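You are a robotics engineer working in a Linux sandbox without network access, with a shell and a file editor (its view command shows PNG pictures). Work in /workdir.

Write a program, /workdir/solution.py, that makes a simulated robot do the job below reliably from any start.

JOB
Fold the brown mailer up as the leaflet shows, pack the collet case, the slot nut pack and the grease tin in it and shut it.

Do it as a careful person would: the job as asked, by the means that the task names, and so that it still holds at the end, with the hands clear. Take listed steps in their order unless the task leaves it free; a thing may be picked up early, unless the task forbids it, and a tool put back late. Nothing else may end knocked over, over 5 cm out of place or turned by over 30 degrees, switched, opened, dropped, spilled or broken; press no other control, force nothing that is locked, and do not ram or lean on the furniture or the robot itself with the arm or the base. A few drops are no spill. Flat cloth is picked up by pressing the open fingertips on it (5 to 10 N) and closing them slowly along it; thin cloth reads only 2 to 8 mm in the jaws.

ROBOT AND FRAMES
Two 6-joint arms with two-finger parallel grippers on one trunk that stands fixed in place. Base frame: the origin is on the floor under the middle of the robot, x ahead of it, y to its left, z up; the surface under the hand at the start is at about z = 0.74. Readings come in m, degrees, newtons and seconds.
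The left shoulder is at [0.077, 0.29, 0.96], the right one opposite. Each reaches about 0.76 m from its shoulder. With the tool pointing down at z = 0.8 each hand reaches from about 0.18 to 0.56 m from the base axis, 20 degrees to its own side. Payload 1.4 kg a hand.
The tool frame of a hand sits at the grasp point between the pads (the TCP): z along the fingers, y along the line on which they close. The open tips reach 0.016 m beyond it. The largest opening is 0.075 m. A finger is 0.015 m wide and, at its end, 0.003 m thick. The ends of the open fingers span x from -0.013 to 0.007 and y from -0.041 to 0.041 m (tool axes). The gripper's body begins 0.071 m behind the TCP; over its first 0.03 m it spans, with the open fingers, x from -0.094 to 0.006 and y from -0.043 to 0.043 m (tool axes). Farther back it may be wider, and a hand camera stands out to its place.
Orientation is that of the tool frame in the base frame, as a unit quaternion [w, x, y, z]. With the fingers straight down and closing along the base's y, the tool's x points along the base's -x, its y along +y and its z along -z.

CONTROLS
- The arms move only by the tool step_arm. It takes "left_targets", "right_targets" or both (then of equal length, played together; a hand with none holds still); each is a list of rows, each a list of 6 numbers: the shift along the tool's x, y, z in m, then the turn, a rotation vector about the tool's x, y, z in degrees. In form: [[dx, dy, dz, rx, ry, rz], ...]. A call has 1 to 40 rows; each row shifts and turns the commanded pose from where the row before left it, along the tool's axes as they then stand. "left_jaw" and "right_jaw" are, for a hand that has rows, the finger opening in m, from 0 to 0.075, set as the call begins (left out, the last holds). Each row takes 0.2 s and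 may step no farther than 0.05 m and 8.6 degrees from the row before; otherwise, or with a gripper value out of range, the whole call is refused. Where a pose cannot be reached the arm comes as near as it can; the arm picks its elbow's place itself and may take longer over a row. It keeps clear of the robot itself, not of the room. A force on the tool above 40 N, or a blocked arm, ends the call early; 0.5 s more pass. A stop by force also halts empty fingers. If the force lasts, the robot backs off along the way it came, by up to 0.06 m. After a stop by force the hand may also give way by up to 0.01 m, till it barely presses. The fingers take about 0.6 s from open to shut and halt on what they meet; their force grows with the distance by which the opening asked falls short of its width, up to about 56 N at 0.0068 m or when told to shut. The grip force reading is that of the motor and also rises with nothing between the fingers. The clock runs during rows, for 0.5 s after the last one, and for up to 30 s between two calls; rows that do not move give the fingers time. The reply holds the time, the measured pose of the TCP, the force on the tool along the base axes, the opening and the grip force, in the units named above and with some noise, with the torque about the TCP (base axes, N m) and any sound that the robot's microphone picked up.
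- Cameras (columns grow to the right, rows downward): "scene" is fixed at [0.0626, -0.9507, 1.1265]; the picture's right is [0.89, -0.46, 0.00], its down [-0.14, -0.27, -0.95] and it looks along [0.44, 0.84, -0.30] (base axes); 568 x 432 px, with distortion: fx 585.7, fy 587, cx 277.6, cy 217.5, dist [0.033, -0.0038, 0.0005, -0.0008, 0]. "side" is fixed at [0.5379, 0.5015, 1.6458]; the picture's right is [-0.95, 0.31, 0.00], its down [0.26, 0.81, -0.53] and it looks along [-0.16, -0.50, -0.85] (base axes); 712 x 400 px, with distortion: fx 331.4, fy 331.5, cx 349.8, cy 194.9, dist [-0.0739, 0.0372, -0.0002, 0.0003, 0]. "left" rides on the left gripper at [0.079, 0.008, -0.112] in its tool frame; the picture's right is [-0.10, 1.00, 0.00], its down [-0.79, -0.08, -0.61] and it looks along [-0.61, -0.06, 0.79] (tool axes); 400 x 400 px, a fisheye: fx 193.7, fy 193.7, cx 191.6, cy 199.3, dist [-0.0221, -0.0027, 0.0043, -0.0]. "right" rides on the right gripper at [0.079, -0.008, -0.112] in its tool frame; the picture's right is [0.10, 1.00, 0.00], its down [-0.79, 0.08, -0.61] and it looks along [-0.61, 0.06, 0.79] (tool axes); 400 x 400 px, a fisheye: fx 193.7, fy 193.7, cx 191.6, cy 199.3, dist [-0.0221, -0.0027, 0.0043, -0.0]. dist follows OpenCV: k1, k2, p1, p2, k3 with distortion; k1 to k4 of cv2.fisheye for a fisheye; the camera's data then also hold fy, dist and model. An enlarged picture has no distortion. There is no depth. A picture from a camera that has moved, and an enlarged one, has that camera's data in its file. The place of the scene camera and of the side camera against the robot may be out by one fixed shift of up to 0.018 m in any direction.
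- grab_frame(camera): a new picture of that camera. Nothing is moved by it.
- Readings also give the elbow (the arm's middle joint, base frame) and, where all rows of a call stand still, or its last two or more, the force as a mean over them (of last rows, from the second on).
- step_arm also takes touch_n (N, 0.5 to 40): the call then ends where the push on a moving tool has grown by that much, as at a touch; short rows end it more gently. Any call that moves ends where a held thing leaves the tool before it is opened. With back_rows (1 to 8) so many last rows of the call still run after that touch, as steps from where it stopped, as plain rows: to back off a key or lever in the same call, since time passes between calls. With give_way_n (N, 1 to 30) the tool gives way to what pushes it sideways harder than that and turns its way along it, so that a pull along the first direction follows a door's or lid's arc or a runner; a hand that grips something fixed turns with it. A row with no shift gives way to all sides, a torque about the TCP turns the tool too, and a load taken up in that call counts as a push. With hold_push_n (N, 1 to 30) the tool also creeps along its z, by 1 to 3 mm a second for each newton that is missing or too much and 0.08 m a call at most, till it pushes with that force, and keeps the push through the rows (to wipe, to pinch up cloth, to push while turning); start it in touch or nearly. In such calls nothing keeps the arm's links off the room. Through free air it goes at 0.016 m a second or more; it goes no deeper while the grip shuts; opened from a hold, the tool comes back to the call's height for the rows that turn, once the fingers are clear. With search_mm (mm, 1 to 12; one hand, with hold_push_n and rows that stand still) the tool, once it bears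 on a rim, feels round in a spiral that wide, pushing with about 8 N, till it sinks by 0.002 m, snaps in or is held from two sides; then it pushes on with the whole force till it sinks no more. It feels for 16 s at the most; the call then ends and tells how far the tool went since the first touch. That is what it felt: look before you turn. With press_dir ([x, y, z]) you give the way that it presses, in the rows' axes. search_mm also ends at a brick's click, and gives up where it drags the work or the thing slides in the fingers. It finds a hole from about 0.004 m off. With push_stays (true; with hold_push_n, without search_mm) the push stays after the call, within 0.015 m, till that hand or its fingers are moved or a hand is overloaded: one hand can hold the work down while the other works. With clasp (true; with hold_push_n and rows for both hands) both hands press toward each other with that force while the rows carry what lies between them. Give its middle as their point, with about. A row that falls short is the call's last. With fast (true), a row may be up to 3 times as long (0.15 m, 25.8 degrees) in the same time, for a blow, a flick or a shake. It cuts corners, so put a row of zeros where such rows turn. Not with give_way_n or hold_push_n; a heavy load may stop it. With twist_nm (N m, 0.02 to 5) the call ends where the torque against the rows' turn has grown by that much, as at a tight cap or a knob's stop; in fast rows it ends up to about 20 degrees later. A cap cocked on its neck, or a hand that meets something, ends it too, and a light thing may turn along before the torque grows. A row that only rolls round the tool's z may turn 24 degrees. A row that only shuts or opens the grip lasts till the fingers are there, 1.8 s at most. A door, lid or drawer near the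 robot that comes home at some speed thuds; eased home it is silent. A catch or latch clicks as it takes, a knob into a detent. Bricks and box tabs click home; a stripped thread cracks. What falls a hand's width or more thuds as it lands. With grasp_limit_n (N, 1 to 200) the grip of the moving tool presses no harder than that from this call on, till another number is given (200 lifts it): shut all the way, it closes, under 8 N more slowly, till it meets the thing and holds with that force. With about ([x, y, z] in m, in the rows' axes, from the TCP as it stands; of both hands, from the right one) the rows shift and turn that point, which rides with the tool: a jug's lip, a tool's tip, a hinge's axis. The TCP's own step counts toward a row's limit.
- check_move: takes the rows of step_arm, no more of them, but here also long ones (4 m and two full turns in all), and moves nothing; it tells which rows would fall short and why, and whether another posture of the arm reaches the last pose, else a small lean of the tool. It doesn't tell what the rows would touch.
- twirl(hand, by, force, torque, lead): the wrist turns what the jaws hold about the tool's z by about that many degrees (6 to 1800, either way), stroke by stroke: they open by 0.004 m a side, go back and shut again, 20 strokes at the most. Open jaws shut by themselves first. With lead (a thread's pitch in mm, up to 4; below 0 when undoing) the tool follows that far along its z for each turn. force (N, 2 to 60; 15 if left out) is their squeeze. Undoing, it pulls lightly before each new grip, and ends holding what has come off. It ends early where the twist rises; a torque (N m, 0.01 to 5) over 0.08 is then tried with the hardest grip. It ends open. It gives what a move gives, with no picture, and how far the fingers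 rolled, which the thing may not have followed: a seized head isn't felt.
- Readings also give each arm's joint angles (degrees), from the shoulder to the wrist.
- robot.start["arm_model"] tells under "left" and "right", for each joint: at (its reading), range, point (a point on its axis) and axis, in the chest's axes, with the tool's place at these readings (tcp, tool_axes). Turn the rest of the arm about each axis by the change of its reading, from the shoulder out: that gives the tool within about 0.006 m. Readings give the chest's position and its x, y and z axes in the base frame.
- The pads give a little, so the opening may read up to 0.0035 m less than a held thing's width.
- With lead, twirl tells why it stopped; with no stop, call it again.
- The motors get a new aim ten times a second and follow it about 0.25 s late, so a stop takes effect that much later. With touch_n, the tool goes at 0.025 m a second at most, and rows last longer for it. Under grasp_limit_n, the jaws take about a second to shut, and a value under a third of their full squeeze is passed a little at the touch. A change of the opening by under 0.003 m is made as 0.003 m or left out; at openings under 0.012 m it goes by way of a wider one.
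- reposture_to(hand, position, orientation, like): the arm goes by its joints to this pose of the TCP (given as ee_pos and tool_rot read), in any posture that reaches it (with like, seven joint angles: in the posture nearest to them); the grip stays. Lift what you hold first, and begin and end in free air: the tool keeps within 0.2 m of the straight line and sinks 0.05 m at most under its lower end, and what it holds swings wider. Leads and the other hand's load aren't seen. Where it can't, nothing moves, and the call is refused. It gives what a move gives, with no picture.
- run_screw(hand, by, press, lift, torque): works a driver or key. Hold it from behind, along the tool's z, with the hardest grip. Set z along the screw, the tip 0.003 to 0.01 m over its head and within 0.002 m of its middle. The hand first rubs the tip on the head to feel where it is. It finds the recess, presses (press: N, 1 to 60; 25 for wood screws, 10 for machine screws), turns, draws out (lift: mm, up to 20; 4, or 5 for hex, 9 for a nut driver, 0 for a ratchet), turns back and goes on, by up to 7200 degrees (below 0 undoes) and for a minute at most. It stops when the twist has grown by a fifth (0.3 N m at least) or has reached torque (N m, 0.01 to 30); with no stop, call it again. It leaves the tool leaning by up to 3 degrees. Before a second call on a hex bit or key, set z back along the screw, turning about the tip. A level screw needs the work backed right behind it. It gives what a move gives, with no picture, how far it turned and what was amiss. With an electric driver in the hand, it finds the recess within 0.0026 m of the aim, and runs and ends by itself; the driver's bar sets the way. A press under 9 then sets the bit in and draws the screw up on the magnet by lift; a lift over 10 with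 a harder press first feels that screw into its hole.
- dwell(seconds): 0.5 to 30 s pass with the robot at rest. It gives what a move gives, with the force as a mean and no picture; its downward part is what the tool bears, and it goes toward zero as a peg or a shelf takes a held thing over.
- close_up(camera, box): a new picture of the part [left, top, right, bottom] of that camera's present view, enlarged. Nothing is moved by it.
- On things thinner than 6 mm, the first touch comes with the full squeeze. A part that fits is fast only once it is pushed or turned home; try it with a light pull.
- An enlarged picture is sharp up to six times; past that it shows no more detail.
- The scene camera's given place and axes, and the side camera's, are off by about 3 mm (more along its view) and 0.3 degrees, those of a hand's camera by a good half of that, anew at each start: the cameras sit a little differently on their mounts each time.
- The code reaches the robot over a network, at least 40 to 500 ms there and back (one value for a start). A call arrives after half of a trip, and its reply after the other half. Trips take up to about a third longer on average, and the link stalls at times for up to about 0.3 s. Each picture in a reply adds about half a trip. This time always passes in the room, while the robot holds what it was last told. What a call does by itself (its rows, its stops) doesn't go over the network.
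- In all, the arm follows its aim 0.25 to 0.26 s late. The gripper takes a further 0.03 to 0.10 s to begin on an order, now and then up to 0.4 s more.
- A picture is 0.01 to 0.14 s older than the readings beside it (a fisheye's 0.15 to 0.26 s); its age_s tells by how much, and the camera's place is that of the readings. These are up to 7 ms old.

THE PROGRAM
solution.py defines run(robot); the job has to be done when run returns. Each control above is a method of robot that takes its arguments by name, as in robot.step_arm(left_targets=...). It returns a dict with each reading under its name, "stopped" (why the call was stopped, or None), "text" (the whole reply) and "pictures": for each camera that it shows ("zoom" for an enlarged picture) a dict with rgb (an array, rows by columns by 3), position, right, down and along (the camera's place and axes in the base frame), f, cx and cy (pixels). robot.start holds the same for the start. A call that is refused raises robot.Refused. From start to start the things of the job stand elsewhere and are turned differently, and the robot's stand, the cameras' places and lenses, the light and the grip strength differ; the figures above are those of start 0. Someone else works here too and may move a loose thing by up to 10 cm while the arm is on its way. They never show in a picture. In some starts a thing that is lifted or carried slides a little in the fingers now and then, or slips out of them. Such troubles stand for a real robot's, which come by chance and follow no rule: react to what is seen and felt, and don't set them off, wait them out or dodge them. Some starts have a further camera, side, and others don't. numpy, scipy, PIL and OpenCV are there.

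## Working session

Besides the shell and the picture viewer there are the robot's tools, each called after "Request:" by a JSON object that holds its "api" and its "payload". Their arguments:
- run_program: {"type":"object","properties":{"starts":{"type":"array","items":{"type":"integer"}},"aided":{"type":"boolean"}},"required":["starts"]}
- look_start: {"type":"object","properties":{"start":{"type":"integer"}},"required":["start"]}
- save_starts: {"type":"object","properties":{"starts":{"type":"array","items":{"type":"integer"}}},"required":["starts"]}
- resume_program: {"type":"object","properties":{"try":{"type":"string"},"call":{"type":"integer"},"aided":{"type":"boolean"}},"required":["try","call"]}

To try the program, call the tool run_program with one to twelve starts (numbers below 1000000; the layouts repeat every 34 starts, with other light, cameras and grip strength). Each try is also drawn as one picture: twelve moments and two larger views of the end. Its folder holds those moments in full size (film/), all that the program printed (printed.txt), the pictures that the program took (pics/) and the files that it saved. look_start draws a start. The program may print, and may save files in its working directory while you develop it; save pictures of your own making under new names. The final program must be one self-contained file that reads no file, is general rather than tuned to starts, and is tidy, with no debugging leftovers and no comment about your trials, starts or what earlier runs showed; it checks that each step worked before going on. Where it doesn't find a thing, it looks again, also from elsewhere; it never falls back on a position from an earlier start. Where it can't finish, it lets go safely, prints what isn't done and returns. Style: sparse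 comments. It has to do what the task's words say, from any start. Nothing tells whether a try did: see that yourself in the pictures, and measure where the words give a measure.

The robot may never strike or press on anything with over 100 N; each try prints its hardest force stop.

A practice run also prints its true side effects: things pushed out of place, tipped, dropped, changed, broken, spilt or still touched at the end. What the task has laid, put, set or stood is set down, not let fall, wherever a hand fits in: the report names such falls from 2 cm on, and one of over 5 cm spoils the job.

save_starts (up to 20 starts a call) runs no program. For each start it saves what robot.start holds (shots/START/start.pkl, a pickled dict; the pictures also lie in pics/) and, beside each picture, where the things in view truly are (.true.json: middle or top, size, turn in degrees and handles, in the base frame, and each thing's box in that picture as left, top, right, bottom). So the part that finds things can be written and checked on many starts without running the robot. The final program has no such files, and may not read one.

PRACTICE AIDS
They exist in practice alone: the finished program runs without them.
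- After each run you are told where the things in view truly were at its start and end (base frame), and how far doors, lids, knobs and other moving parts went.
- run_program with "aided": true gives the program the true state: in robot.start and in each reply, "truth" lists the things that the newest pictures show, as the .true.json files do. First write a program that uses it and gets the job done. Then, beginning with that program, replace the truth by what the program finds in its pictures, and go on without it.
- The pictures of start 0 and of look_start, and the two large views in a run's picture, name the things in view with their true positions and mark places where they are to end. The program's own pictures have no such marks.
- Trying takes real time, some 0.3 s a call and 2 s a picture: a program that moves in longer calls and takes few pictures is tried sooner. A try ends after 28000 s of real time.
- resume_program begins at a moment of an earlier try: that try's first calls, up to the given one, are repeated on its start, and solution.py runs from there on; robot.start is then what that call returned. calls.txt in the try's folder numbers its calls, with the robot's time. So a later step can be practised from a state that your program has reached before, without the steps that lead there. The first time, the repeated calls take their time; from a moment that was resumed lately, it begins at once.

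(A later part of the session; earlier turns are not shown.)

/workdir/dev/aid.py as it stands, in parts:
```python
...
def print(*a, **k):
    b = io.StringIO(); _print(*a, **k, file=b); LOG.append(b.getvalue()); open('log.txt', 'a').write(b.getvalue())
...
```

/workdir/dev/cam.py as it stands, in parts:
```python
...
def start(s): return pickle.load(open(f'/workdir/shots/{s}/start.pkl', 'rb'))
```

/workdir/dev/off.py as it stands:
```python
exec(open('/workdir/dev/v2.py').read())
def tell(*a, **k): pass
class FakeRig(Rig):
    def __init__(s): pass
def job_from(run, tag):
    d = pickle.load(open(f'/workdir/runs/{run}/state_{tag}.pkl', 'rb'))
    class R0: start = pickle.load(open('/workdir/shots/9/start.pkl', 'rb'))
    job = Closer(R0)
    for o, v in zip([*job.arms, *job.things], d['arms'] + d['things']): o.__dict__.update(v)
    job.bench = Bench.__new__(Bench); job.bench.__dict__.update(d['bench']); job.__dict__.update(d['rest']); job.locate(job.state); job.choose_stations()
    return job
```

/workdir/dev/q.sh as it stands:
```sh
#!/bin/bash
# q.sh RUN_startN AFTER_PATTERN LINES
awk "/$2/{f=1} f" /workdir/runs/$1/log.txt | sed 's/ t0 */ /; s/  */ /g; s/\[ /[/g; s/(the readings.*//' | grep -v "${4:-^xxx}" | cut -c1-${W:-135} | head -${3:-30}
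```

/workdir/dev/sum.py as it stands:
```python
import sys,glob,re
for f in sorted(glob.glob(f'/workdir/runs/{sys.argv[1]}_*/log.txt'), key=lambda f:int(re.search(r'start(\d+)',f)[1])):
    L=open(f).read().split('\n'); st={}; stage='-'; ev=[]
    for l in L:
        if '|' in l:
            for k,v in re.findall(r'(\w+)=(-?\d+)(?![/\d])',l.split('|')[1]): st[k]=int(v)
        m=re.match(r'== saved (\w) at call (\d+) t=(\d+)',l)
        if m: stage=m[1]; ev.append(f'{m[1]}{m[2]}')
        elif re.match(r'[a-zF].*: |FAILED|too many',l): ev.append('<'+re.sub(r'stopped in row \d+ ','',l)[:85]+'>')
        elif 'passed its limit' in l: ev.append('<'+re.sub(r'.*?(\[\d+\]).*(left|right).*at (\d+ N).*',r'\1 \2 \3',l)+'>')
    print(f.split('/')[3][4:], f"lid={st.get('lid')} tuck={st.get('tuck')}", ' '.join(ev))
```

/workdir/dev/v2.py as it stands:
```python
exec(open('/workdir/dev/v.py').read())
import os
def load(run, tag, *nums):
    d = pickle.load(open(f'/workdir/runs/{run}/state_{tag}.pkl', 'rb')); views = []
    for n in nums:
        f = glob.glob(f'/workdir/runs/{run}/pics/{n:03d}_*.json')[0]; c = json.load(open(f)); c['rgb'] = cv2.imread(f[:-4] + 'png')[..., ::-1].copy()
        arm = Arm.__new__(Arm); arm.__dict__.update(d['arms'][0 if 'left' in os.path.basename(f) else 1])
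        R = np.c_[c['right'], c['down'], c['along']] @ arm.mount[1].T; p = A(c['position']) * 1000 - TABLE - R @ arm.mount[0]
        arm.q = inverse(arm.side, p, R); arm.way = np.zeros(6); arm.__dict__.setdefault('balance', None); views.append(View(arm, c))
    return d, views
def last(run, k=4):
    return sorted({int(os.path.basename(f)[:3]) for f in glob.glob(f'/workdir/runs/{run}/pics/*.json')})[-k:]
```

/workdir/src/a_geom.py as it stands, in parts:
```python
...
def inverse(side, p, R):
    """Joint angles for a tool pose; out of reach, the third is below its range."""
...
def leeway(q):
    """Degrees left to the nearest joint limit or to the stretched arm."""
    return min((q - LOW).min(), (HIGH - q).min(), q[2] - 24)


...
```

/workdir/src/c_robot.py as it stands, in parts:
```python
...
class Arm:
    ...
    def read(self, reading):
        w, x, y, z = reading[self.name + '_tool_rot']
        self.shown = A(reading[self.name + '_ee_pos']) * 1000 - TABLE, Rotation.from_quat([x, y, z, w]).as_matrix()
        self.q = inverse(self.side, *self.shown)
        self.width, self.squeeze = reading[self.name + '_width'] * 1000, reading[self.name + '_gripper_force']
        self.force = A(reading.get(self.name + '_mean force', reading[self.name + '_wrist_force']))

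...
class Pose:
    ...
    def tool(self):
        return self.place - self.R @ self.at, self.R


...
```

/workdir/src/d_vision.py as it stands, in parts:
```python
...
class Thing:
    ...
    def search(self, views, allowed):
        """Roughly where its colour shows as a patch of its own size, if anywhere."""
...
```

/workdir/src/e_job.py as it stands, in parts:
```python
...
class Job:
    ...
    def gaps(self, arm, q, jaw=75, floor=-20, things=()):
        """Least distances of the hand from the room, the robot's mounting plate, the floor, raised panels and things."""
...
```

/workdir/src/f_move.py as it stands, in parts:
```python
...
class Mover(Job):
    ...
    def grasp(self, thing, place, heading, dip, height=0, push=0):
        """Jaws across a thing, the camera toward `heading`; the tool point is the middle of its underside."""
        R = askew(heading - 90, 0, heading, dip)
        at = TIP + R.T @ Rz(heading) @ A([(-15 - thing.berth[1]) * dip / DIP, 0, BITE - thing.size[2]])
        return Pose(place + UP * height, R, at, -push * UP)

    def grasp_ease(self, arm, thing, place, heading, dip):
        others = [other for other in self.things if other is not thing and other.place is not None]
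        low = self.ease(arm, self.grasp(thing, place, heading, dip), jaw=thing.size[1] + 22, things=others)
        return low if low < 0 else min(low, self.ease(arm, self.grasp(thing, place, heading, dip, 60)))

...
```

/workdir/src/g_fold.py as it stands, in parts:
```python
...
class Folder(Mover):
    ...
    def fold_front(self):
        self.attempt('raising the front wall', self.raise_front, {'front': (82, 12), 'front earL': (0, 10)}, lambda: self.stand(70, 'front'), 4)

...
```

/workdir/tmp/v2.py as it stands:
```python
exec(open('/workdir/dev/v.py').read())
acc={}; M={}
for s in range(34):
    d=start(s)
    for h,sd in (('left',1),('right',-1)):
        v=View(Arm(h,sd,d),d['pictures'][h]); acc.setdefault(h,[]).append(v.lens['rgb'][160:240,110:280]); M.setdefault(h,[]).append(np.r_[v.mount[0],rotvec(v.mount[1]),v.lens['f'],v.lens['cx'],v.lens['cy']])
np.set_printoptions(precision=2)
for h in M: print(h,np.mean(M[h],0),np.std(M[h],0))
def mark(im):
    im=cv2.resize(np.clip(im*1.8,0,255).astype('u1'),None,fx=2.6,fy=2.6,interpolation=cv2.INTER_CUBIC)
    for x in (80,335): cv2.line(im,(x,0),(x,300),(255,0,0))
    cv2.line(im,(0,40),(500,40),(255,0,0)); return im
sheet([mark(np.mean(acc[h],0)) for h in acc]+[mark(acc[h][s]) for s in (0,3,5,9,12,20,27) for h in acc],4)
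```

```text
truly, at the end (base frame, m): brown mailer middle [0.399, 0.035, 0.741], turned -89.0 degrees; collet case middle [0.395, -0.015, 0.753], turned -180.0 degrees; brown mailer inside top [0.403, 0.035, 0.743], turned -89.0 degrees; slot nut pack middle [0.394, 0.089, 0.754], turned 175.0 degrees; grease tin middle [0.383, 0.038, 0.752], turned 54.0 degrees; brown mailer right wall top middle [0.4, -0.055, 0.795], turned to 78.8 degrees (shut 90.0, open 0.0); brown mailer left wall top middle [0.398, 0.125, 0.795], turned to 83.3 degrees (shut 90.0, open 0.0); brown mailer right back ear middle [0.43, -0.055, 0.766], turned to 89.5 degrees (shut 90.0, open 0.0); brown mailer left back ear middle [0.428, 0.126, 0.766], turned to 89.5 degrees (shut 90.0, open 0.0); brown mailer right outer wall middle [0.4, -0.058, 0.768], turned to 89.6 degrees (shut 90.0, open 0.0); brown mailer right lid wing middle [0.4, -0.047, 0.773], turned to 88.8 degrees (shut 90.0, open 0.0); brown mailer right inner wall middle [0.4, -0.051, 0.77], turned to 100.3 degrees (shut 90.0, open 0.0); brown mailer left outer wall middle [0.398, 0.129, 0.768], turned to 89.5 degrees (shut 90.0, open 0.0); brown mailer left lid wing middle [0.398, 0.118, 0.773], turned to 88.8 degrees (shut 90.0, open 0.0); brown mailer left inner wall middle [0.398, 0.122, 0.769], turned to 95.9 degrees (shut 90.0, open 0.0); brown mailer right front ear middle [0.37, -0.055, 0.767], turned to 89.5 degrees (shut 90.0, open 0.0)
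truly, parts that move: brown mailer left inner wall turns from 90 (shut) to 0 (open) degrees: 0 at the start, -0.1 to 109.4 on the way, 95.9 at the end; brown mailer left wall top turns from 90 (shut) to 0 (open) degrees: 0 at the start, -0.2 to 98.7 on the way, 83.3 at the end; brown mailer left outer wall turns from 90 (shut) to 0 (open) degrees: -0 at the start, -0.7 to 90.7 on the way, 89.5 at the end; brown mailer left front ear turns from 90 (shut) to 0 (open) degrees: -0 at the start, -5.6 to 143.5 on the way, 89.5 at the end; brown mailer left back ear turns from 90 (shut) to 0 (open) degrees: 0 at the start, -4.9 to 131.7 on the way, 89.5 at the end; brown mailer back wall turns from 90 (shut) to 0 (open) degrees: -0 at the start, -0 to 91.5 on the way, 91.4 at the end; brown mailer right back ear turns from 90 (shut) to 0 (open) degrees: 0 at the start, -1.2 to 136.3 on the way, 89.5 at the end; brown mailer right lid wing turns from 90 (shut) to 0 (open) degrees: 0 at the start, -0.2 to 91.1 on the way, 88.8 at the end
[546] off | 399,35 y-89.4 t0 
[549] seen [396.3  35.1 -89.5] err [-2.7  0.1 -0.1] lid=91/83 topL=83/79 innerL=96/100
== saved z at call 549 t=1148

start 167: the program ran to its end; ended at 1342 s after 592 calls; force stops 2, the hardest at 40 N; side effects: none; picture: runs/136_start167/film.png
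truly, at the start (base frame, m): brown mailer middle [0.413, 0.152, 0.741], turned 2.0 degrees; collet case middle [0.283, -0.217, 0.75], turned 105.0 degrees; brown mailer inside top [0.413, 0.156, 0.743], turned 2.0 degrees; slot nut pack middle [0.461, -0.067, 0.751], turned -178.0 degrees; grease tin middle [0.29, 0.496, 0.749], turned -119.0 degrees; brown mailer left back ear middle [0.297, 0.227, 0.741], turned to 0.0 degrees (shut 90.0, open 0.0); brown mailer left lid wing middle [0.306, 0.308, 0.741], turned to 0.0 degrees (shut 90.0, open 0.0); brown mailer back wall middle [0.41, 0.233, 0.741], turned to -0.0 degrees (shut 90.0, open 0.0); brown mailer left front ear middle [0.303, 0.068, 0.741], turned to -0.0 degrees (shut 90.0, open 0.0); brown mailer left outer wall middle [0.293, 0.147, 0.741], turned to -0.0 degrees (shut 90.0, open 0.0); brown mailer left wall top middle [0.264, 0.146, 0.741], turned to 0.0 degrees (shut 90.0, open 0.0); brown mailer lid middle [0.407, 0.312, 0.741], turned to -0.0 degrees (shut 90.0, open 0.0); brown mailer left inner wall middle [0.234, 0.145, 0.741], turned to 0.0 degrees (shut 90.0, open 0.0); brown mailer front wall middle [0.417, 0.072, 0.741], turned to 0.0 degrees (shut 90.0, open 0.0); brown mailer tuck flap middle [0.404, 0.387, 0.741], turned to -0.0 degrees (shut 90.0, open 0.0); brown mailer right back ear middle [0.523, 0.236, 0.741], turned to 0.0 degrees (shut 90.0, open 0.0)
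truly, at the end (base frame, m): brown mailer middle [0.406, 0.019, 0.741], turned -93.0 degrees; collet case middle [0.398, -0.036, 0.753], turned -5.0 degrees; slot nut pack middle [0.4, 0.065, 0.754], turned 175.0 degrees; grease tin middle [0.395, 0.01, 0.752], turned 176.0 degrees; brown mailer left wall top middle [0.411, 0.109, 0.795], turned to 80.3 degrees (shut 90.0, open 0.0); brown mailer right wall top middle [0.402, -0.071, 0.795], turned to 76.7 degrees (shut 90.0, open 0.0); brown mailer left back ear middle [0.441, 0.107, 0.766], turned to 89.5 degrees (shut 90.0, open 0.0); brown mailer left outer wall middle [0.411, 0.112, 0.768], turned to 89.5 degrees (shut 90.0, open 0.0); brown mailer left lid wing middle [0.411, 0.101, 0.773], turned to 88.8 degrees (shut 90.0, open 0.0); brown mailer left inner wall middle [0.411, 0.105, 0.77], turned to 98.8 degrees (shut 90.0, open 0.0); brown mailer right outer wall middle [0.402, -0.075, 0.768], turned to 89.6 degrees (shut 90.0, open 0.0); leaflet middle [0.563, -0.368, 0.873], turned -92.0 degrees; brown mailer right lid wing middle [0.403, -0.064, 0.773], turned to 88.8 degrees (shut 90.0, open 0.0); brown mailer right inner wall middle [0.402, -0.068, 0.77], turned to 102.3 degrees (shut 90.0, open 0.0); brown mailer left front ear middle [0.38, 0.11, 0.767], turned to 89.5 degrees (shut 90.0, open 0.0); brown mailer lid middle [0.407, 0.019, 0.792], turned to 91.1 degrees (shut 90.0, open 0.0)
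truly, parts that move: brown mailer left back ear turns from 90 (shut) to 0 (open) degrees: 0 at the start, -4.2 to 137.2 on the way, 89.5 at the end; brown mailer left lid wing turns from 90 (shut) to 0 (open) degrees: 0 at the start, -6.2 to 91.8 on the way, 88.8 at the end; brown mailer back wall turns from 90 (shut) to 0 (open) degrees: -0 at the start, -0 to 91.5 on the way, 91.4 at the end; brown mailer left front ear turns from 90 (shut) to 0 (open) degrees: -0 at the start, -6.3 to 140.9 on the way, 89.5 at the end; brown mailer left outer wall turns from 90 (shut) to 0 (open) degrees: -0 at the start, -0.1 to 90.7 on the way, 89.5 at the end; brown mailer left wall top turns from 90 (shut) to 0 (open) degrees: 0 at the start, 0 to 98.9 on the way, 80.3 at the end; brown mailer lid turns from 90 (shut) to 0 (open) degrees: -0 at the start, -0.3 to 91.1 on the way, 91.1 at the end; brown mailer left inner wall turns from 90 (shut) to 0 (open) degrees: 0 at the start, -1.5 to 109.7 on the way, 98.8 at the end
[589] off | 406,19 y-93.1 t0 
[592] seen [396.6  21.9 -92.2] err [-9.4  2.9  0.5] lid=91/82 outerL=90/85
== saved z at call 592 t=1341
```

```bash
cd /workdir; python3 dev/sum.py 136 | sed 's/(right hand): the force on the tool passed its limit at/R/g; s/(left hand): the force on the tool passed its limit at/L/g; s/ (the[^>]*>/>/g; s/raising the /raise /g' | cut -c1-520
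```

```text
start136 lid=91 tuck=88 s40 <bringing the mailer into place: a finger slips off the edge> a99 f124 b158 e234 w346 p412 z459
start137 lid=91 tuck=88 s40 a56 f83 <raise back wall: the finger slips off the edge> <raise back wall: the finger slips off the edge> <raise back wall: the card is not between the fingers> b176 e252 <[291] right 40 N> w391 p464 z511
start138 lid=91 tuck=88 s40 a58 f82 b117 e175 <[214] right 40 N> w314 p399 z446
start140 lid=1 tuck=None s40 a94 <raise front wall: the finger slips off the edge> f139 b180 e258 <[306] right 40 N> <[315] right 40 N> <[324] right 40 N> w435 <packing the slot nut pack: the slot nut pack is out of reach> <packing the slot nut pack: the slot nut pack is out of reach> <packing the slot nut pack: the slot nut pack is out of reach> <packing the slot nut pack: the slot nut pack is out of reach> <packing the slot nut pack: the slot nut pack is out of reach> <packing the slot nut pack: the slot nut pack
start141 lid=91 tuck=88 s38 a84 f111 b146 e201 <[249] right 40 N> <[273] right 40 N> w362 p432 z480
start142 lid=91 tuck=88 s40 a73 f97 b132 e177 <[240] right 40 N> <[341] right 40 N> <[433] right 40 N> <[470] right 40 N> <[537] left 40 N> w572 p642 z689
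start143 lid=91 tuck=88 s36 a103 f131 b164 e210 <[260] right 40 N> <[266] right 40 N> w360 p424 z468
start144 lid=0 tuck=None s38 <bringing the mailer into place: a finger slips off the edge> <bringing the mailer into place: a pose is out of reach> <bringing the mailer into place: a finger slips off the edge> a147 f172 b216 e304 <[354] right 40 N> <too many stops>
start158 lid=91 tuck=88 s40 a80 f107 b142 e197 <[254] right 40 N> <[263] right 40 N> <[272] right 40 N> <[282] right 40 N> <[342] right 40 N> <[368] right 40 N> w465 <picking up the collet case: a pose is out of reach> p555 z602
start161 lid=91 tuck=88 s40 a58 f85 b119 e209 <[266] right 40 N> <[366] right 40 N> w514 <picking up the slot nut pack: (right hand): the held thing left the tool; the command> <picking up the slot nut pack: (right hand): the held thing left the tool; the command> p654 z703
start164 lid=91 tuck=88 s36 <bringing the mailer into place: a finger slips off the edge> <bringing the mailer into place: the left hand is not where it was sent> <bringing the mailer into place: a finger slips off the edge> a177 f202 b236 e282 <[335] right 40 N> <[404] left 40 N> w439 p502 z549
start167 lid=91 tuck=88 s40 <bringing the mailer into place: the right arm cannot reach> <picking up the collet case: (right hand): the held thing left the tool; the commanded> a133 f160 <[178] left 40 N> <raise back wall: L 40 N (t> b224 e292 <[331] right 40 N> <rolling a side wall in: the finger slips off the edge> <rolling a side wall in: the finger slips off the edge> w459 <carrying the collet case: (right hand): the held thing left the tool; the commanded p> p548 z592
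```

```bash
cd /workdir && cat > dev/lock.py <<'E'
import sys,glob,re
for f in sorted(glob.glob(f'/workdir/runs/{sys.argv[1]}_*/log.txt'), key=lambda f:int(re.search(r'start(\d+)',f)[1])):
    L=open(f).read().split('\n'); out=''; st={}; on=False; last=99
    for l in L:
        if '|' in l:
            for k,v in re.findall(r'(\w+)=(-?\d+)(?![/\d])',l.split('|')[1]): st[k]=int(v)
        if l.startswith('== saved e'): on=True; out+=f"[F{st.get('front')} B{st.get('back')} e{st.get('feR')},{st.get('beR')},{st.get('feL')},{st.get('beL')}]"
        if l.startswith('== saved w'): break
        if not on: continue
        m=re.search(r'wring (-?\d+) at .* w([\d.]+)',l)
        if m:
            t=int(m[1])
            if t<=last: out+=f' w{m[2]}'
            out+='.'; last=t
        if 'straddle' in l: out+=' |S'; last=99
        if 'wall held' in l: out+=' |H'; last=99
        if 'caught' in l and not out.endswith('c'): out+='c'
        if 'click' in l: out+='K'*l.count('click')
        if 'passed its limit' in l and l.startswith('  ['): out+='!'+re.search(r'\((\w)',l)[1]
        if 'leant' in l: out+='(leant)'
        if 'short' in l: out+='(s)'
        if ' out |' in l: out+=f" F{st.get('front')}B{st.get('back')}"
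    print(f.split('/')[3][9:], out)
E
python3 dev/lock.py 136
```

```text
136 [F83 B81 e86,78,84,81] |S w14.9...... w10.4.KK. F88B88 |H w19.4......KK F88B88
137 [F84 B80 e86,80,83,78] |S w14.3......!r(s) w10.8....KK. F88B88 |H w19.3......KK F88B88
138 [F82 B81 e85,78,88,79] |S w15.2......!r w10.3..KK. F88B88 |H w19.8...... w15.6....KK. F88B88
140 [F84 B81 e84,78,87,79] |S w14.9......!r w10.5.....!r w9.2.....!r w9.7...KK. F88B88 |H w20.2...... w9.0.....KK w9.9. F88B88
141 [F84 B80 e83,78,85,79] |S w16.2......!r w9.7..... w9.7..... w9.8...KK.!r F88B88 |H w18.2.....KK.(leant)(leant) F88B88
142 [F81 B81 e84,78,88,80] |S w15.3...... w10.6..... w10.6..... w10.6.....!r(s) w14.6...... w9.4..... w9.2..... F82B81 |Sc w14.8...... w10.6..... w10.6..... w10.6..... w16.2...... w10.4.....!r w9.8..... F82B82 |Sc w15.1...... w10.5..... w10.5..... w10.5..... w15.4...... w10.1..... w10.4.....!r(s) F82B82 |Sc w15.3......!r w10.8....KK. F88B88 |H(s) w19.7.(s).(s).(s).KK.!l(s) F89B89
143 [F83 B81 e87,80,85,79] |S w15.4......!r w11.0.KK.!r F88B88 |H w20.5...... w12.4....KK. F88B88
144 [F83 B80 e84,79,88,81] |S w15.6......!r(s)(s)(s) w9.4.(s).(s).(s).(s)KK.(s)(s) F88B88 |H w20.0......(s) w9.6..(s)
158 [F83 B80 e84,78,85,80] |S w15.1...... w11.3.....!r w10.1.....!r w9.6.....!r w14.8......!r w9.0..... w9.3..... F82B80 |Sc w15.7...... w11.0.....!r w10.1..... w10.4..... w15.9......!r w10.4...KK. F88B88 |H w20.0..(s)..KK. F88B88
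161 [F84 B80 e85,78,85,79] |S w15.8...... w11.2.....!r(s) w10.3..... w10.1..... w16.0...... w10.3..... w9.9..... F83B80 |Sc w15.8...... w11.2..... w11.0..... w11.0.....!r(s) w15.8...... w10.4..... w10.8..... F83B82 |Sc w15.2...... w11.2...KK. F88B88 |H w19.4....KK. F88B88
164 [F84 B81 e84,80,85,78] |S w15.0...... w11.0.KK.!r F88B88 |H(s) w20.3.(s).(s)....(s) w12.7.(s).(s)..KK.!l F88B88
167 [F83 B81 e85,80,84,82] |S w15.6.....KK.!r F88B88 |H |H |H w19.9...... w12.6....KK. F88B88
```

```bash
cd /workdir && W=150 dev/q.sh 136_start142 "saved e" 62 | tail -58; grep -B2 -A1 leant runs/136_start141/log.txt | cut -c1-220
```

```text
[187] let go | 383,24 y-89.0 outerR=0 topR=10 innerR=3
[193] under at [-191 -4 3] F [1 -1 0] w32.1 | 383,24 y-89.0 
[194] scooped | 383,24 y-89.0 outerR=20
[201] (90, 38, 17, 12, 38, 50, 3, 20, 0) at [-79 -5 73] F [4 1 -3] w49.6 | 383,24 y-89.0 back=77 feR=100 beR=97 outerR=92 topR=32 innerR=14
[204] (90, 80, 20, 4, 38, 60, 3, 18, 1.8) at [-66 -4 59] F [2 0 -1] w59.5 | 383,24 y-89.0 feR=102 beR=101 topR=66 innerR=25
[206] (90, 88, 58, 0, 36, 56, 3, 42, 1) at [-59 -3 24] F [0 3 -2] w55.9 | 383,24 y-89.0 feR=89 beR=89 outerR=88 topR=64 innerR=78
[210] wring -16 at [-90 1 20] F [-3 0 -10] w15.3 | 382,24 y-89.1 back=80 outerR=89 topR=61 innerR=110
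[211] wring -8 at [-92 1 20] F [-3 -1 -14] w10.6 | 382,23 y-89.1 back=81 topR=63 innerR=115
[212] wring -3 at [-91 1 19] F [-1 0 -14] w8.5 | 382,23 y-89.1 innerR=116
[213] wring 2 at [-90 0 19] F [5 2 -16] w8.4 | 383,23 y-89.0 beR=90 outerR=90
[214] wring 7 at [-91 1 19] F [7 3 -16] w9.4 | 383,23 y-89.0 topR=64
[215] wring 11 at [-91 1 19] F [9 5 -17] w11.3 | 383,24 y-89.0 innerR=114
[219] wring -8 at [-91 -4 16] F [-6 -4 -10] w10.6 | 382,22 y-89.3 topR=61 innerR=118
[220] wring -3 at [-93 -3 16] F [0 1 -13] w8.5 | 382,22 y-89.1 topR=62
[221] wring 2 at [-92 -4 15] F [3 2 -15] w8.3 | 382,22 y-89.1 
[222] wring 7 at [-92 -3 16] F [8 4 -16] w9.4 | 382,22 y-89.1 topR=65 innerR=115
[223] wring 11 at [-92 -4 15] F [11 6 -14] w11.5 | 382,23 y-89.1 topR=66 innerR=114
[227] wring -8 at [-91 -2 19] F [-6 -4 -12] w10.6 | 382,22 y-89.5 topR=59 innerR=118
[228] wring -3 at [-93 -1 18] F [0 1 -15] w8.5 | 382,22 y-89.5 topR=61
[229] wring 2 at [-92 -2 18] F [4 4 -16] w8.4 | 382,22 y-89.3 
[230] wring 7 at [-92 -1 19] F [9 5 -20] w9.7 | 382,22 y-89.3 topR=65 innerR=115
[231] wring 11 at [-92 -1 19] F [11 5 -19] w11.6 | 382,22 y-89.3 topR=67 innerR=113
[235] wring -8 at [-93 -3 15] F [-7 -6 -9] w10.6 | 382,21 y-89.7 topR=60 innerR=118
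[236] wring -3 at [-95 -2 16] F [0 2 -12] w8.5 | 382,21 y-89.7 topR=62
[237] wring 2 at [-93 -3 15] F [4 3 -14] w8.4 | 382,21 y-89.7 
[238] wring 7 at [-93 -2 16] F [7 4 -16] w9.4 | 382,21 y-89.7 topR=65 innerR=115
[239] wring 11 at [-94 -2 15] F [10 6 -15] w11.6 | 382,21 y-89.7 topR=68 innerR=112
 [240] stopped: stopped in row 1 (right hand): the force on the tool passed its limit at 40 N 
 [241] text: left hand short: row 1 (row 1: the arm would meet the other arm; short by 0.012 m and 2.0 degrees)
[245] wring -16 at [-102 -11 8] F [-7 -5 -10] w14.6 | 381,10 y-89.3 outerL=-1 topR=58 innerR=115
[246] wring -8 at [-105 -9 9] F [-1 1 -11] w9.0 | 380,10 y-89.3 topR=63 innerR=116
[247] wring -3 at [-103 -10 9] F [0 0 -11] w8.4 | 380,10 y-89.1 outerL=-0
[248] wring 2 at [-103 -10 9] F [6 1 -14] w8.7 | 380,10 y-89.1 topR=65 innerR=115
[249] wring 7 at [-104 -10 9] F [12 7 -14] w10.4 | 380,10 y-89.1 topR=66 innerR=114
[250] wring 11 at [-104 -10 10] F [12 5 -14] w13.2 | 380,11 y-89.5 t1 topR=68 innerR=112
[254] wring -8 at [-103 -12 8] F [-6 -6 -8] w9.4 | 380,10 y-89.5 topR=61 innerR=118
[255] wring -3 at [-103 -12 8] F [1 2 -14] w8.4 | 380,10 y-89.3 
[256] wring 2 at [-103 -12 8] F [5 2 -14] w9.0 | 380,10 y-89.3 topR=63 innerR=117
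[257] wring 7 at [-104 -12 8] F [12 5 -14] w10.4 | 380,10 y-89.3 front=82 topR=66 innerR=114
[258] wring 11 at [-104 -12 9] F [12 7 -15] w13.4 | 380,10 y-89.3 topR=69 innerR=111
[262] wring -8 at [-104 -12 7] F [-6 -5 -8] w9.2 | 379,9 y-89.5 back=83 topR=60 innerR=119
[263] wring -3 at [-104 -12 7] F [1 1 -12] w8.4 | 379,9 y-89.5 
[264] wring 2 at [-104 -12 8] F [6 1 -14] w8.7 | 379,9 y-89.5 topR=63 innerR=117
[265] wring 7 at [-104 -12 9] F [11 5 -15] w10.1 | 379,10 y-89.5 topR=65 innerR=114
[266] wring 11 at [-105 -11 9] F [12 4 -16] w12.9 | 379,10 y-89.5 t1 topR=70 innerR=110
[273] out | 379,10 y-89.5 back=81 feR=84 beR=79 outerR=51 topR=38 innerR=71
[281] seen [374.3 19.8 -87.9] err [-4.7 9.8 1.6] topR=38/53 innerR=71/59
[285] straddle at [-96 1 2] F [0 1 -12] w43.5 | 379,10 y-89.5 
[288] caught | 379,10 y-89.5 back=77 feR=85 beR=84 outerR=72
[289] caught | 379,10 y-89.5 feR=87 beR=86 outerR=80 innerR=79
[290] caught | 379,10 y-89.5 feR=89 beR=89 outerR=87 topR=44 innerR=92
[294] wring -16 at [-91 2 21] F [-5 -1 -10] w14.8 | 379,10 y-89.5 back=79 outerR=90 topR=56 innerR=114
[295] wring -8 at [-93 2 20] F [-3 1 -15] w9.9 | 379,10 y-89.5 back=80 beR=90 topR=59 innerR=120
[296] wring -3 at [-93 3 20] F [0 2 -14] w8.4 | 379,10 y-89.5 
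[297] wring 2 at [-92 1 20] F [5 2 -15] w8.3 | 379,10 y-89.5 topR=60
[298] wring 7 at [-91 2 20] F [7 4 -16] w9.2 | 379,10 y-89.5 feR=90 topR=62 innerR=118
[299] wring 11 at [-92 2 20] F [9 5 -16] w11.5 | 379,10 y-89.5 topR=64 innerR=116
[303] wring -8 at [-92 -3 16] F [-6 -7 -9] w10.6 | 379,9 y-89.7 topR=61
  [331] text: heard: click, click
[331] wring 11 at [-92  -1  21] F [  9   4 -17] w11.5 | 373,27 y-90.6 t0 topL=80 innerL=101
  [332] text: the left forearm leant on something, up to 9 N
  [333] text: the left forearm leant on something, up to 5 N
[338] out | 373,27 y-90.6 t0 innerL=100 topR=78
```

```bash
cd /workdir && cat > dev/lock2.py <<'E'
import sys,glob,re
for f in sys.argv[1:]:
    L=open(f'/workdir/runs/{f}/log.txt').read().split('\n'); st={}; rows=[]; last=99; side='R'; out=[]
    for l in L:
        if '|' in l:
            for k,v in re.findall(r'(\w+)=(-?\d+)(?![/\d])',l.split('|')[1]): st[k]=int(v)
        if 'wall held' in l: break
        m=re.search(r'wring (-?\d+) at \[(.*?)\] F \[(.*?)\] w([\d.]+)',l)
        if m:
            t=int(m[1]); s=f"{t}:{','.join(m[2].split())} F{','.join(m[3].split())} T{st['topR']}"
            if t<=last: out.append(s)
            else: out[-1]=s
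            last=t
        if 'click' in l and out: out.append('K'); 
        if 'passed its limit' in l and out: out.append('!')
        if 'straddle' in l: out.append('|'); last=99
        if 'click' in l: break
    print(f, ' ; '.join(out))
E
python3 dev/lock2.py 136_start{136,137,138,140,141,142,143,158,161,164,167}; python3 - <<'E'
import pickle,glob
for s in (136,137,138,140,141,142,143,144,158,161,164,167):
    import re
    t=open(f'/workdir/runs/136_start{s}/log.txt').read()
    d=pickle.load(open(f'/workdir/runs/136_start{s}/state_e.pkl','rb')); print(s,[round(a['squeeze'],1) for a in d['arms']],end='; ')
E
```

```text
136_start136 | ; 11:-91,0,18 F10,4,-17 T78 ; -8:-92,-3,16 F-8,-6,-8 T77 ; K
136_start137 | ; 11:-90,0,19 F10,5,-16 T76 ; ! ; 7:-90,-6,14 F7,2,-14 T79 ; K
136_start138 | ; 11:-91,-1,16 F10,4,-15 T77 ; ! ; -3:-93,-8,10 F-2,0,-11 T80 ; K
136_start140 | ; 11:-91,-2,17 F10,5,-15 T71 ; ! ; 11:-97,-8,11 F10,5,-15 T76 ; ! ; 11:-102,-9,12 F11,5,-16 T77 ; ! ; 2:-101,-6,9 F7,3,-14 T79 ; K
136_start141 | ; 11:-92,1,17 F9,5,-16 T69 ; ! ; 11:-100,-7,11 F11,6,-16 T74 ; 11:-100,-9,10 F11,6,-15 T78 ; 2:-100,-2,13 F6,0,-14 T79 ; K
136_start142 | ; 11:-91,1,19 F9,5,-17 T64 ; 11:-92,-4,15 F11,6,-14 T66 ; 11:-92,-1,19 F11,5,-19 T67 ; 11:-94,-2,15 F10,6,-15 T68 ; ! ; 11:-104,-10,10 F12,5,-14 T68 ; 11:-104,-12,9 F12,7,-15 T69 ; 11:-105,-11,9 F12,4,-16 T70 ; | ; 11:-92,2,20 F9,5,-16 T64 ; 11:-93,-2,16 F10,4,-16 T65 ; 11:-94,-1,17 F12,7,-18 T67 ; 11:-94,-2,16 F10,6,-16 T69 ; 11:-95,-4,13 F11,5,-14 T71 ; 11:-96,-4,15 F10,4,-16 T72 ; ! ; 11:-100,-10,10 F12,4,-15 T72 ; | ; 11:-92,2,19 F9,6,-16 T66 ; 11:-93,-2,17 F10,6,-17 T68 ; 11:-93,-2,17 F9,4,-18 T69 ; 11:-94,-1,17 F10,4,-18 T71 ; 11:-95,-4,13 F10,6,-14 T74 ; 11:-95,-3,14 F11,5,-16 T75 ; 11:-95,-1,16 F10,6,-14 T77 ; ! ;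 | ; 11:-91,2,18 F10,6,-15 T76 ; ! ; 7:-91,-1,18 F9,4,-20 T78 ; K
136_start143 | ; 11:-92,0,17 F11,5,-14 T79 ; ! ; -8:-93,-5,14 F-7,-5,-12 T76 ; K
136_start158 | ; 11:-91,3,21 F9,4,-15 T67 ; 11:-91,1,19 F9,3,-16 T70 ; ! ; 11:-97,-8,11 F10,5,-15 T70 ; ! ; 11:-102,-10,12 F11,6,-15 T69 ; ! ; 11:-106,-12,12 F15,6,-16 T73 ; ! ; 11:-108,-14,12 F13,5,-16 T73 ; 11:-106,-13,16 F16,7,-20 T68 ; | ; 11:-91,1,18 F9,4,-15 T67 ; 11:-91,-1,17 F9,4,-16 T71 ; ! ; 11:-98,-8,12 F10,5,-15 T73 ; 11:-98,-8,12 F10,4,-14 T74 ; 11:-98,-9,11 F11,4,-15 T78 ; ! ; 2:-98,-4,12 F5,2,-15 T78 ; K
136_start161 | ; 11:-90,0,20 F10,5,-17 T62 ; 11:-90,-2,20 F10,5,-17 T66 ; ! ; 11:-98,-7,12 F12,5,-17 T66 ; 11:-99,-8,12 F13,5,-17 T67 ; 11:-100,-10,10 F11,5,-15 T69 ; 11:-101,-9,11 F13,6,-15 T72 ; 11:-102,-9,11 F12,4,-16 T73 ; | ; 11:-90,1,19 F10,5,-17 T63 ; 11:-91,-1,18 F10,3,-17 T68 ; 11:-92,-1,18 F10,3,-17 T71 ; 11:-93,-2,16 F11,5,-16 T72 ; ! ; 11:-97,-8,12 F12,6,-14 T74 ; 11:-97,-4,16 F10,3,-16 T77 ; 11:-98,-3,15 F12,3,-17 T79 ; | ; 11:-90,1,19 F10,4,-17 T77 ; 2:-90,-2,16 F3,2,-16 T78 ; K
136_start164 | ; 11:-91,3,17 F11,3,-18 T78 ; -8:-92,0,18 F-8,-3,-10 T76 ; K
136_start167 | ; 7:-90,1,19 F6,4,-17 T75 ; K
136 [0.1, 0.1]; 137 [0.1, 0.0]; 138 [0.0, 0.0]; 140 [0.2, 0.0]; 141 [0.0, 0.0]; 142 [0.0, 0.1]; 143 [0.0, 0.1]; 144 [0.0, 0.1]; 158 [0.0, 0.0]; 161 [0.2, 0.1]; 164 [0.1, 0.1]; 167 [0.1, 0.0]; 
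```

```bash
cd /workdir && W=170 dev/q.sh 136_start144 "saved e" 70 | sed -n '12,70p' | grep -v "^\[4[01]" | cut -c1-150; grep -A8 "wall held" runs/136_start164/log.txt | cut -c1-150;  grep -B1 "wall held" runs/136_start164/log.txt | cut -c1-150
```

```text
[339] (90, 38, 17, 12, 38, 50, 3, 20, 0) at [-62 0 82] F [2 1 -2] w49.9 | 369,136 y-88.8 back=77 feR=90 beR=92 outerR=90 topR=42 innerR=13
[342] (90, 80, 20, 4, 38, 60, 3, 18, 1.8) at [-59 -1 57] F [1 0 -1] w59.8 | 369,136 y-88.8 front=82 back=78 beR=88 outerR=85 topR=74 innerR=26
[344] (90, 88, 58, 0, 36, 56, 3, 42, 1) at [-59 1 25] F [1 1 -2] w55.9 | 369,136 y-88.8 outerR=88 topR=66 innerR=76
[348] wring -16 at [-90 4 20] F [-2 0 -15] w15.6 | 369,136 y-88.8 back=80 outerR=89 topR=64 innerR=107
[349] wring -8 at [-91 4 19] F [-5 0 -14] w10.4 | 369,136 y-88.8 back=81 beR=90 topR=67 innerR=112
[350] wring -3 at [-92 4 18] F [0 1 -14] w8.6 | 369,136 y-88.8 
[351] wring 2 at [-90 3 18] F [3 3 -14] w8.6 | 369,136 y-88.8 outerR=90
[352] wring 7 at [-90 3 18] F [8 4 -15] w9.9 | 369,136 y-88.8 topR=71 innerR=109
[353] wring 11 at [-91 3 18] F [11 5 -14] w11.7 | 369,136 y-88.8 topR=75 innerR=105
 [354] stopped: stopped in row 1 (right hand): the force on the tool passed its limit at 40 N 
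 [355] text: left hand short: row 14 (row 14: the arm would meet the robot's body; short by 0.004 m and 1.0 degrees)
 [357] text: left hand short: row 15 (row 15: the arm would meet the robot's body; short by 0.004 m and 1.0 degrees)
 [359] text: left hand short: row 15 (row 15: the arm would meet the robot's body; short by 0.003 m and 1.0 degrees)
[360] wring -8 at [-99 -5 11] F [-7 -5 -13] w9.4 | 369,127 y-89.1 t1 back=83 outerL=-4 topR=68 innerR=112
 [361] text: left hand short: row 15 (row 15: the arm would meet the robot's body; short by 0.004 m and 1.0 degrees)
[362] wring -3 at [-100 -6 11] F [1 0 -14] w8.6 | 369,126 y-88.8 outerL=-0 topL=1 innerL=1 topR=71 innerR=109
 [363] text: left hand short: row 15 (row 15: the arm would meet the robot's body; short by 0.004 m and 1.0 degrees)
[364] wring 2 at [-100 -6 11] F [6 2 -15] w8.6 | 369,126 y-88.8 topR=73 innerR=108
 [365] text: left hand short: row 15 (row 15: the arm would meet the robot's body; short by 0.004 m and 1.0 degrees)
[366] wring 7 at [-99 -6 13] F [11 6 -14] w10.1 | 369,126 y-88.8 t1 topR=76 innerR=104
 [367] text: left hand short: row 15 (row 15: the arm would meet the robot's body; short by 0.003 m and 1.0 degrees)
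 [368] text: heard: click, click
[368] wring 11 at [-99 -6 16] F [12 6 -16] w11.7 | 369,127 y-88.8 t2 outerL=2 topR=80 innerR=101
 [370] text: left hand short: row 15 (row 15: the arm would meet the robot's body; short by 0.004 m and 1.0 degrees)
 [372] text: left hand short: row 15 (row 15: the arm would meet the robot's body; short by 0.004 m and 1.0 degrees)
[376] out | 369,127 y-88.8 front=88 back=88 outerL=0 topR=78
[387] seen [373.2 124.3 -89.1] err [4.2 -2.7 -0.3] beL=80/77
[393] wall held at [-90 2 14] F [1 0 -12] w8.6 | 369,127 y-88.8 
[397] prised 24 r52/54 at [-198 -1 21] F [6 0 -1] w52.5 | 369,127 y-88.8 outerL=4 topL=9 innerL=8
[398] prised 56 r49/54 at [-178 -2 40] F [5 -1 -1] w52.0 | 369,126 y-88.8 outerL=2 topL=34 innerL=21
[399] let go | 369,126 y-88.8 outerL=-1 topL=14 innerL=7
[421] wring -16 at [-88 1 21] F [2 2 -14] w20.0 | 369,127 y-88.8 innerL=61
[422] wring -8 at [-88 1 23] F [3 4 -18] w19.0 | 369,127 y-88.8 
[423] wring -3 at [-87 1 24] F [3 6 -23] w19.0 | 369,127 y-88.8 
[424] wring 2 at [-87 1 24] F [6 8 -23] w19.2 | 369,127 y-88.8 
[425] wring 7 at [-86 1 24] F [7 7 -23] w20.0 | 369,127 y-88.8 feL=94 beL=94 outerL=91 topL=91 innerL=68
[426] wring 11 at [-86 0 22] F [9 8 -23] w21.1 | 369,127 y-88.8 
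 [428] stopped: stopped in row 4 (left hand): the held thing left the tool; the commanded pose is now the measured one
 [431] text: left hand short: row 5 (row 5: the arm would meet the robot's body; short by 0.009 m and 2.0 degrees)
[431] wring -8 at [-95 -12 10] F [-10 -3 -10] w9.6 | 369,130 y-88.9 feL=90 beL=90 topL=70 innerL=110
[432] wring -3 at [-96 -12 10] F [-2 -3 -3] w8.6 | 368,131 y-88.8 topL=73 innerL=108
 [433] text: left hand short: row 1 (row 1: the arm would meet the robot's body; short by 0.007 m and 3.0 degrees)
too many stops
[359] wall held at [-90   1  12] F [  1   0 -12] w8.8 | 371,28 y-90.0 t0 innerR=101
[363] prised 23 r52/54 at [-198   -1   21] F [7 0 0] w52.5 | 371,28 y-90.0 t0 outerL=4 topL=8 innerL=7
[364] prised 53 r52/54 at [-181   -1   42] F [ 6  0 -3] w52.5 | 371,28 y-90.0 t0 outerL=-0 topL=28 innerL=24
[365] let go | 371,28 y-90.0 t0 topL=9 innerL=7
[371] under at [-191   -4    4] F [ 1 -1  1] w32.0 | 371,28 y-90.0 t0 
[372] scooped | 371,28 y-90.0 t0 outerL=17 topL=10 innerL=8
[379] (90, 38, 17, 12, 38, 50, 3, 20, 0) at [-64  -3  80] F [-1  0 -3] w50.0 | 371,28 y-90.0 t0 feL=90 beL=90 outerL=90 topL=36 innerL=22
[382] (90, 80, 20, 4, 38, 60, 3, 18, 1.8) at [-66  -5  54] F [ 0  0 -1] w60.0 | 371,28 y-90.0 t0 feL=88 beL=88 outerL=81 topL=89 innerL=19
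[384] (90, 88, 58, 0, 36, 56, 3, 42, 1) at [-62  -3  22] F [-1  2 -2] w56.0 | 371,28 y-90.0 t0 outerL=88 topL=90 innerL=56
[353] seen [367.5  27.5 -90.2] err [-3.5 -0.5 -0.2] beL=78/83
[359] wall held at [-90   1  12] F [  1   0 -12] w8.8 | 371,28 y-90.0 t0 innerR=101
```

```bash
cd /workdir && grep -A12 "saved w" runs/136_start140/log.txt | cut -c1-150; cat > tmp/g1.py <<'E'
exec(open('/workdir/dev/off.py').read())
job=job_from('136_start140','w'); t=job.things[1]
print(t.place,t.yaw,[o.place for o in job.things], job.bench.near, job.bench.corner)
job.things[0].place=job.centre+job.axes@(49,-3,0)
arm=job.right
for h in (t.yaw%360,(t.yaw+180)%360):
  for d in (38,26,12,0,-8,-15,-25,-35):
    pose=job.grasp(t,t.place,h,d); q=inverse(-1,*pose.tool())
    print(round(h),d,round(job.grasp_ease(arm,t,t.place,h,d)),job.gaps(arm,q,60).round(),round(leeway(q-arm.fix[:6]),1),q.round())
E
python3 tmp/g1.py
```

```text
== saved w at call 435 t=1001
[435] collet case shown 68 | 404,30 y-90.6 t0 topR=77
[438] collet [ 256.  -348.5] err [-7.   3.5] 1
[452] down at [-51  -5   4] F [ 1  0 -5] w41.6 | 404,30 y-90.6 t0 front=89 back=89
[458] seen [391.1  35.3 -90.1] err [-12.9   5.3   0.5] back=89/86 lid=0/4 topR=77/80 innerR=102/99
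[458] collet case shown 349 | 404,30 y-90.6 t0 
[458] {'coll': ([48, -3, 13], 0), 'slot': ([251, -176, 11], 0), 'grea': ([-349, -141, 9], 0)} | 404,30 y-90.6 t0 
[458] slot nut pack shown 117 | 404,30 y-90.6 t0 
packing the slot nut pack: the slot nut pack is out of reach
[465] seen [390.6  35.9 -90.2] err [-13.4   5.9   0.4] back=89/86 lid=0/5 tuck=0/-3 wingL=4/8 topR=77/80 innerR=102/99
[465] slot nut pack shown 117 | 404,30 y-90.6 t0 
packing the slot nut pack: the slot nut pack is out of reach
[472] seen [390.3  36.3 -89.9] err [-13.7   6.3   0.7] back=89/85 lid=0/5 tuck=0/-3 wingL=4/7 outerR=90/85 topR=77/80 innerR=102/99
[ 215.5 -220.     0. ] 336.0 [array([ 256.5, -352.5,    0. ]), array([ 215.5, -220. ,    0. ]), array([254.5, 376.5,   0. ])] 140.0 [ 407. -267.    0.]
336 38 -69 [ 47.  28.  28. 122.] -34.3 [  10.   28.  132.   53.   70. -152.]
336 26 -50 [ 79.   3.  28. 120.] -24.9 [  16.   17.  143.   41.   73. -143.]
336 12 -23 [120. -23.  29. 137.] -11.6 [  27.    6.  155.   27.   81. -129.]
336 0 -55 [156. -55.  29. 142.] 2.0 [  40.    0.  162.   17.   90. -116.]
336 -8 -75 [167. -75.  29. 151.] 9.8 [  51.    1.  166.   11.   98. -106.]
336 -15 -80 [169. -80.  29. 163.] 8.4 [ 60.   4. 167.   7. 105. -96.]
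336 -25 -80 [173. -80.  28. 168.] 9.1 [ 73.  14. 166.   3. 115. -82.]
336 -35 -80 [177. -80.  26. 170.] 13.2 [ 84.  25. 162.   4. 123. -68.]
156 38 -75 [178. -75.  28. 157.] 7.7 [ 59.   1. 168.   6. 128.  81.]
156 26 -44 [174. -44.  28. 152.] 9.5 [ 43.  -3. 166.   6. 114.  64.]
156 12 -26 [149. -26.  29. 145.] 16.6 [ 27.   2. 159.  12.  99.  50.]
156 0 -26 [121. -26.  29. 124.] 25.3 [ 18.  11. 150.  19.  90.  42.]
156 -8 -17 [ 96. -17.  29. 118.] 32.0 [ 13.  18. 144.  25.  85.  37.]
156 -15 3 [ 66.   3.  29. 117.] 38.2 [ 10.  24. 137.  31.  82.  33.]
156 -25 25 [ 25.  31.  28. 125.] 47.5 [  6.  34. 128.  40.  78.  28.]
156 -35 -11 [-11.  60.  26. 137.] 37.6 [  3.  43. 118.  50.  75.  23.]
```

```bash
cd /workdir && grep -h "shown" runs/136_*/log.txt | awk '{print $2, $(NF-5)}' >/dev/null; for k in collet slot grease; do echo -n "$k: "; for f in runs/136_*/log.txt; do grep "$k.*shown" $f | tail -1 | sed 's/.*shown \([0-9]*\).*/\1/' ; done | tr '\n' ' '; echo; done; W=140 dev/q.sh 136_start137 "saved f" 34; W=140 dev/q.sh 136_start167 "wall held" 16
```

```text
collet: 353 314 344 349 357 333 346 360 277 324 316 
slot: 655 686 675 120 613 707 648 652 568 653 678 
grease: 593 392 584 428 618 591 596 520 585 481 
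== saved f at call 83 t=169
[87] hold -45 162 12 at [-46 156 -4] F [1 1 -16] w0.0 | 384,35 y-90.7 
[91] prised 16 r40/44 at [-121 163 11] F [6 0 2] w75.0 | 384,35 y-90.7 wingL=16
[92] prised 28 r40/44 at [-117 162 19] F [6 0 0] w75.0 | 384,35 y-90.7 wingL=27
[93] prised 94 r25/44 at [-80 153 25] F [-1 1 0] w75.0 | 384,35 y-90.7 wingL=11
[94] let go | 384,35 y-90.7 
raising the back wall: the finger slips off the edge
[106] seen [376.5 35.6 -90.6] err [-7.5 0.6 0.2] 
[110] hold -45 162 12 at [-45 156 -4] F [1 0 -14] w0.0 | 384,35 y-90.9 
[114] prised 27 r36/44 at [-114 165 16] F [5 1 0] w75.0 | 384,35 y-90.8 wingL=37
[115] prised 57 r34/44 at [-100 165 29] F [3 0 0] w75.0 | 384,35 y-90.8 wingL=62
[116] let go | 384,35 y-90.8 wingL=29
raising the back wall: the finger slips off the edge
[127] seen [376.6 35.9 -90.7] err [-7.4 0.9 0.1] 
[131] hold -45 162 12 at [-47 157 -4] F [0 -1 -12] w0.0 | 384,35 y-90.9 
[137] shut at [-116 160 26] F [7 3 -4] w0.0 | 384,35 y-91.2 wingL=34
raising the back wall: the card is not between the fingers
[148] seen [377.5 36. -91.1] err [-6.5 1. 0.1] 
[152] hold -45 162 12 at [-47 157 -4] F [0 0 -13] w0.0 | 384,35 y-91.2 wingL=28
[160] shut at [-99 158 12] F [1 -1 0] w2.1 | 384,35 y-91.2 wingL=34
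[165] hold -50 0 14 at [-52 -7 -3] F [1 1 -15] w0.0 | 384,34 y-90.7 
[166] up at [-104 57 101] F [1 -3 1] w2.1 | 384,35 y-90.7 t2 back=83 lid=4 wingL=5 outerR=2
[169] over at [-99 -39 64] F [0 0 -5] w2.1 | 369,26 y-87.6 back=136 lid=7 beL=-2 wingL=-7
[173] out | 384,34 y-90.4 back=80 lid=1 wingL=3 outerR=1
[176] seen [377.3 35.9 -90.2] err [-6.7 1.9 0.2] 
== saved b at call 176 t=354
[180] span -8 z -1.5 -1.9 | 384,34 y-90.2 
[182] drag [[-204, 0], [204, 0]] (3, 3) [377.3 35.9 -90.2] -> [374. 51.4 -90. ] | 381,52 y-90.0 
[185] seen [374.2 53.8 -89.9] err [-6.8 1.8 0.1] 
[189] hold -24 3 11 at [-29 -2 -2] F [1 -1 -12] w0.0 | 381,52 y-90.0 
[192] ear at [-66 29 18] F [0 0 -1] w0.0 | 381,52 y-90.0 back=75 beL=132
[194] out | 381,52 y-90.0 beL=78
[197] ear at [-65 -33 16] F [1 -2 1] w0.0 | 381,52 y-90.0 front=76 feL=140
[199] out | 381,52 y-90.0 feL=83
[355] wall held at [-92 -1 9] F [0 -1 -10] w8.5 | 400,23 y-90.0 
[359] prised 27 r50/54 at [-194 1 22] F [6 0 0] w52.5 | 400,23 y-90.7 outerL=4 topL=8 innerL=8
[360] prised 65 r45/54 at [-169 -2 41] F [4 0 -1] w51.7 | 401,22 y-91.2 t1 wingL=11 outerL=0 topL=1 innerL=-2
[361] let go | 401,22 y-90.6 lid=-0 wingL=8
rolling a side wall in: the finger slips off the edge
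[373] seen [391.7 25.5 -90.4] err [-9.3 3.5 0.3] beL=82/74
[379] wall held at [-91 0 10] F [0 -1 -11] w8.5 | 401,21 y-90.9 innerR=103
[383] prised 27 r50/54 at [-195 1 22] F [6 1 0] w52.5 | 402,21 y-91.4 outerL=2 topL=12 innerL=9
[384] prised 66 r44/54 at [-168 -2 40] F [3 0 0] w51.7 | 403,20 y-92.1 t1 wingL=11 outerL=0 topL=2 innerL=-1
[385] let go | 403,20 y-92.4 wingL=8
rolling a side wall in: the finger slips off the edge
[397] seen [392.9 23.3 -91.2] err [-10.1 3.3 1.2] beL=81/74 topL=2/-4
[403] wall held at [-92 0 10] F [1 -1 -10] w8.5 | 403,18 y-92.5 
[407] prised 26 r49/54 at [-194 2 21] F [6 0 0] w52.5 | 403,17 y-92.1 outerL=2 topL=12 innerL=8
[408] prised 60 r48/54 at [-174 1 41] F [3 -1 -1] w52.0 | 403,17 y-92.3 topL=39 innerL=14
[409] let go | 403,17 y-92.5 topL=16 innerL=2
```

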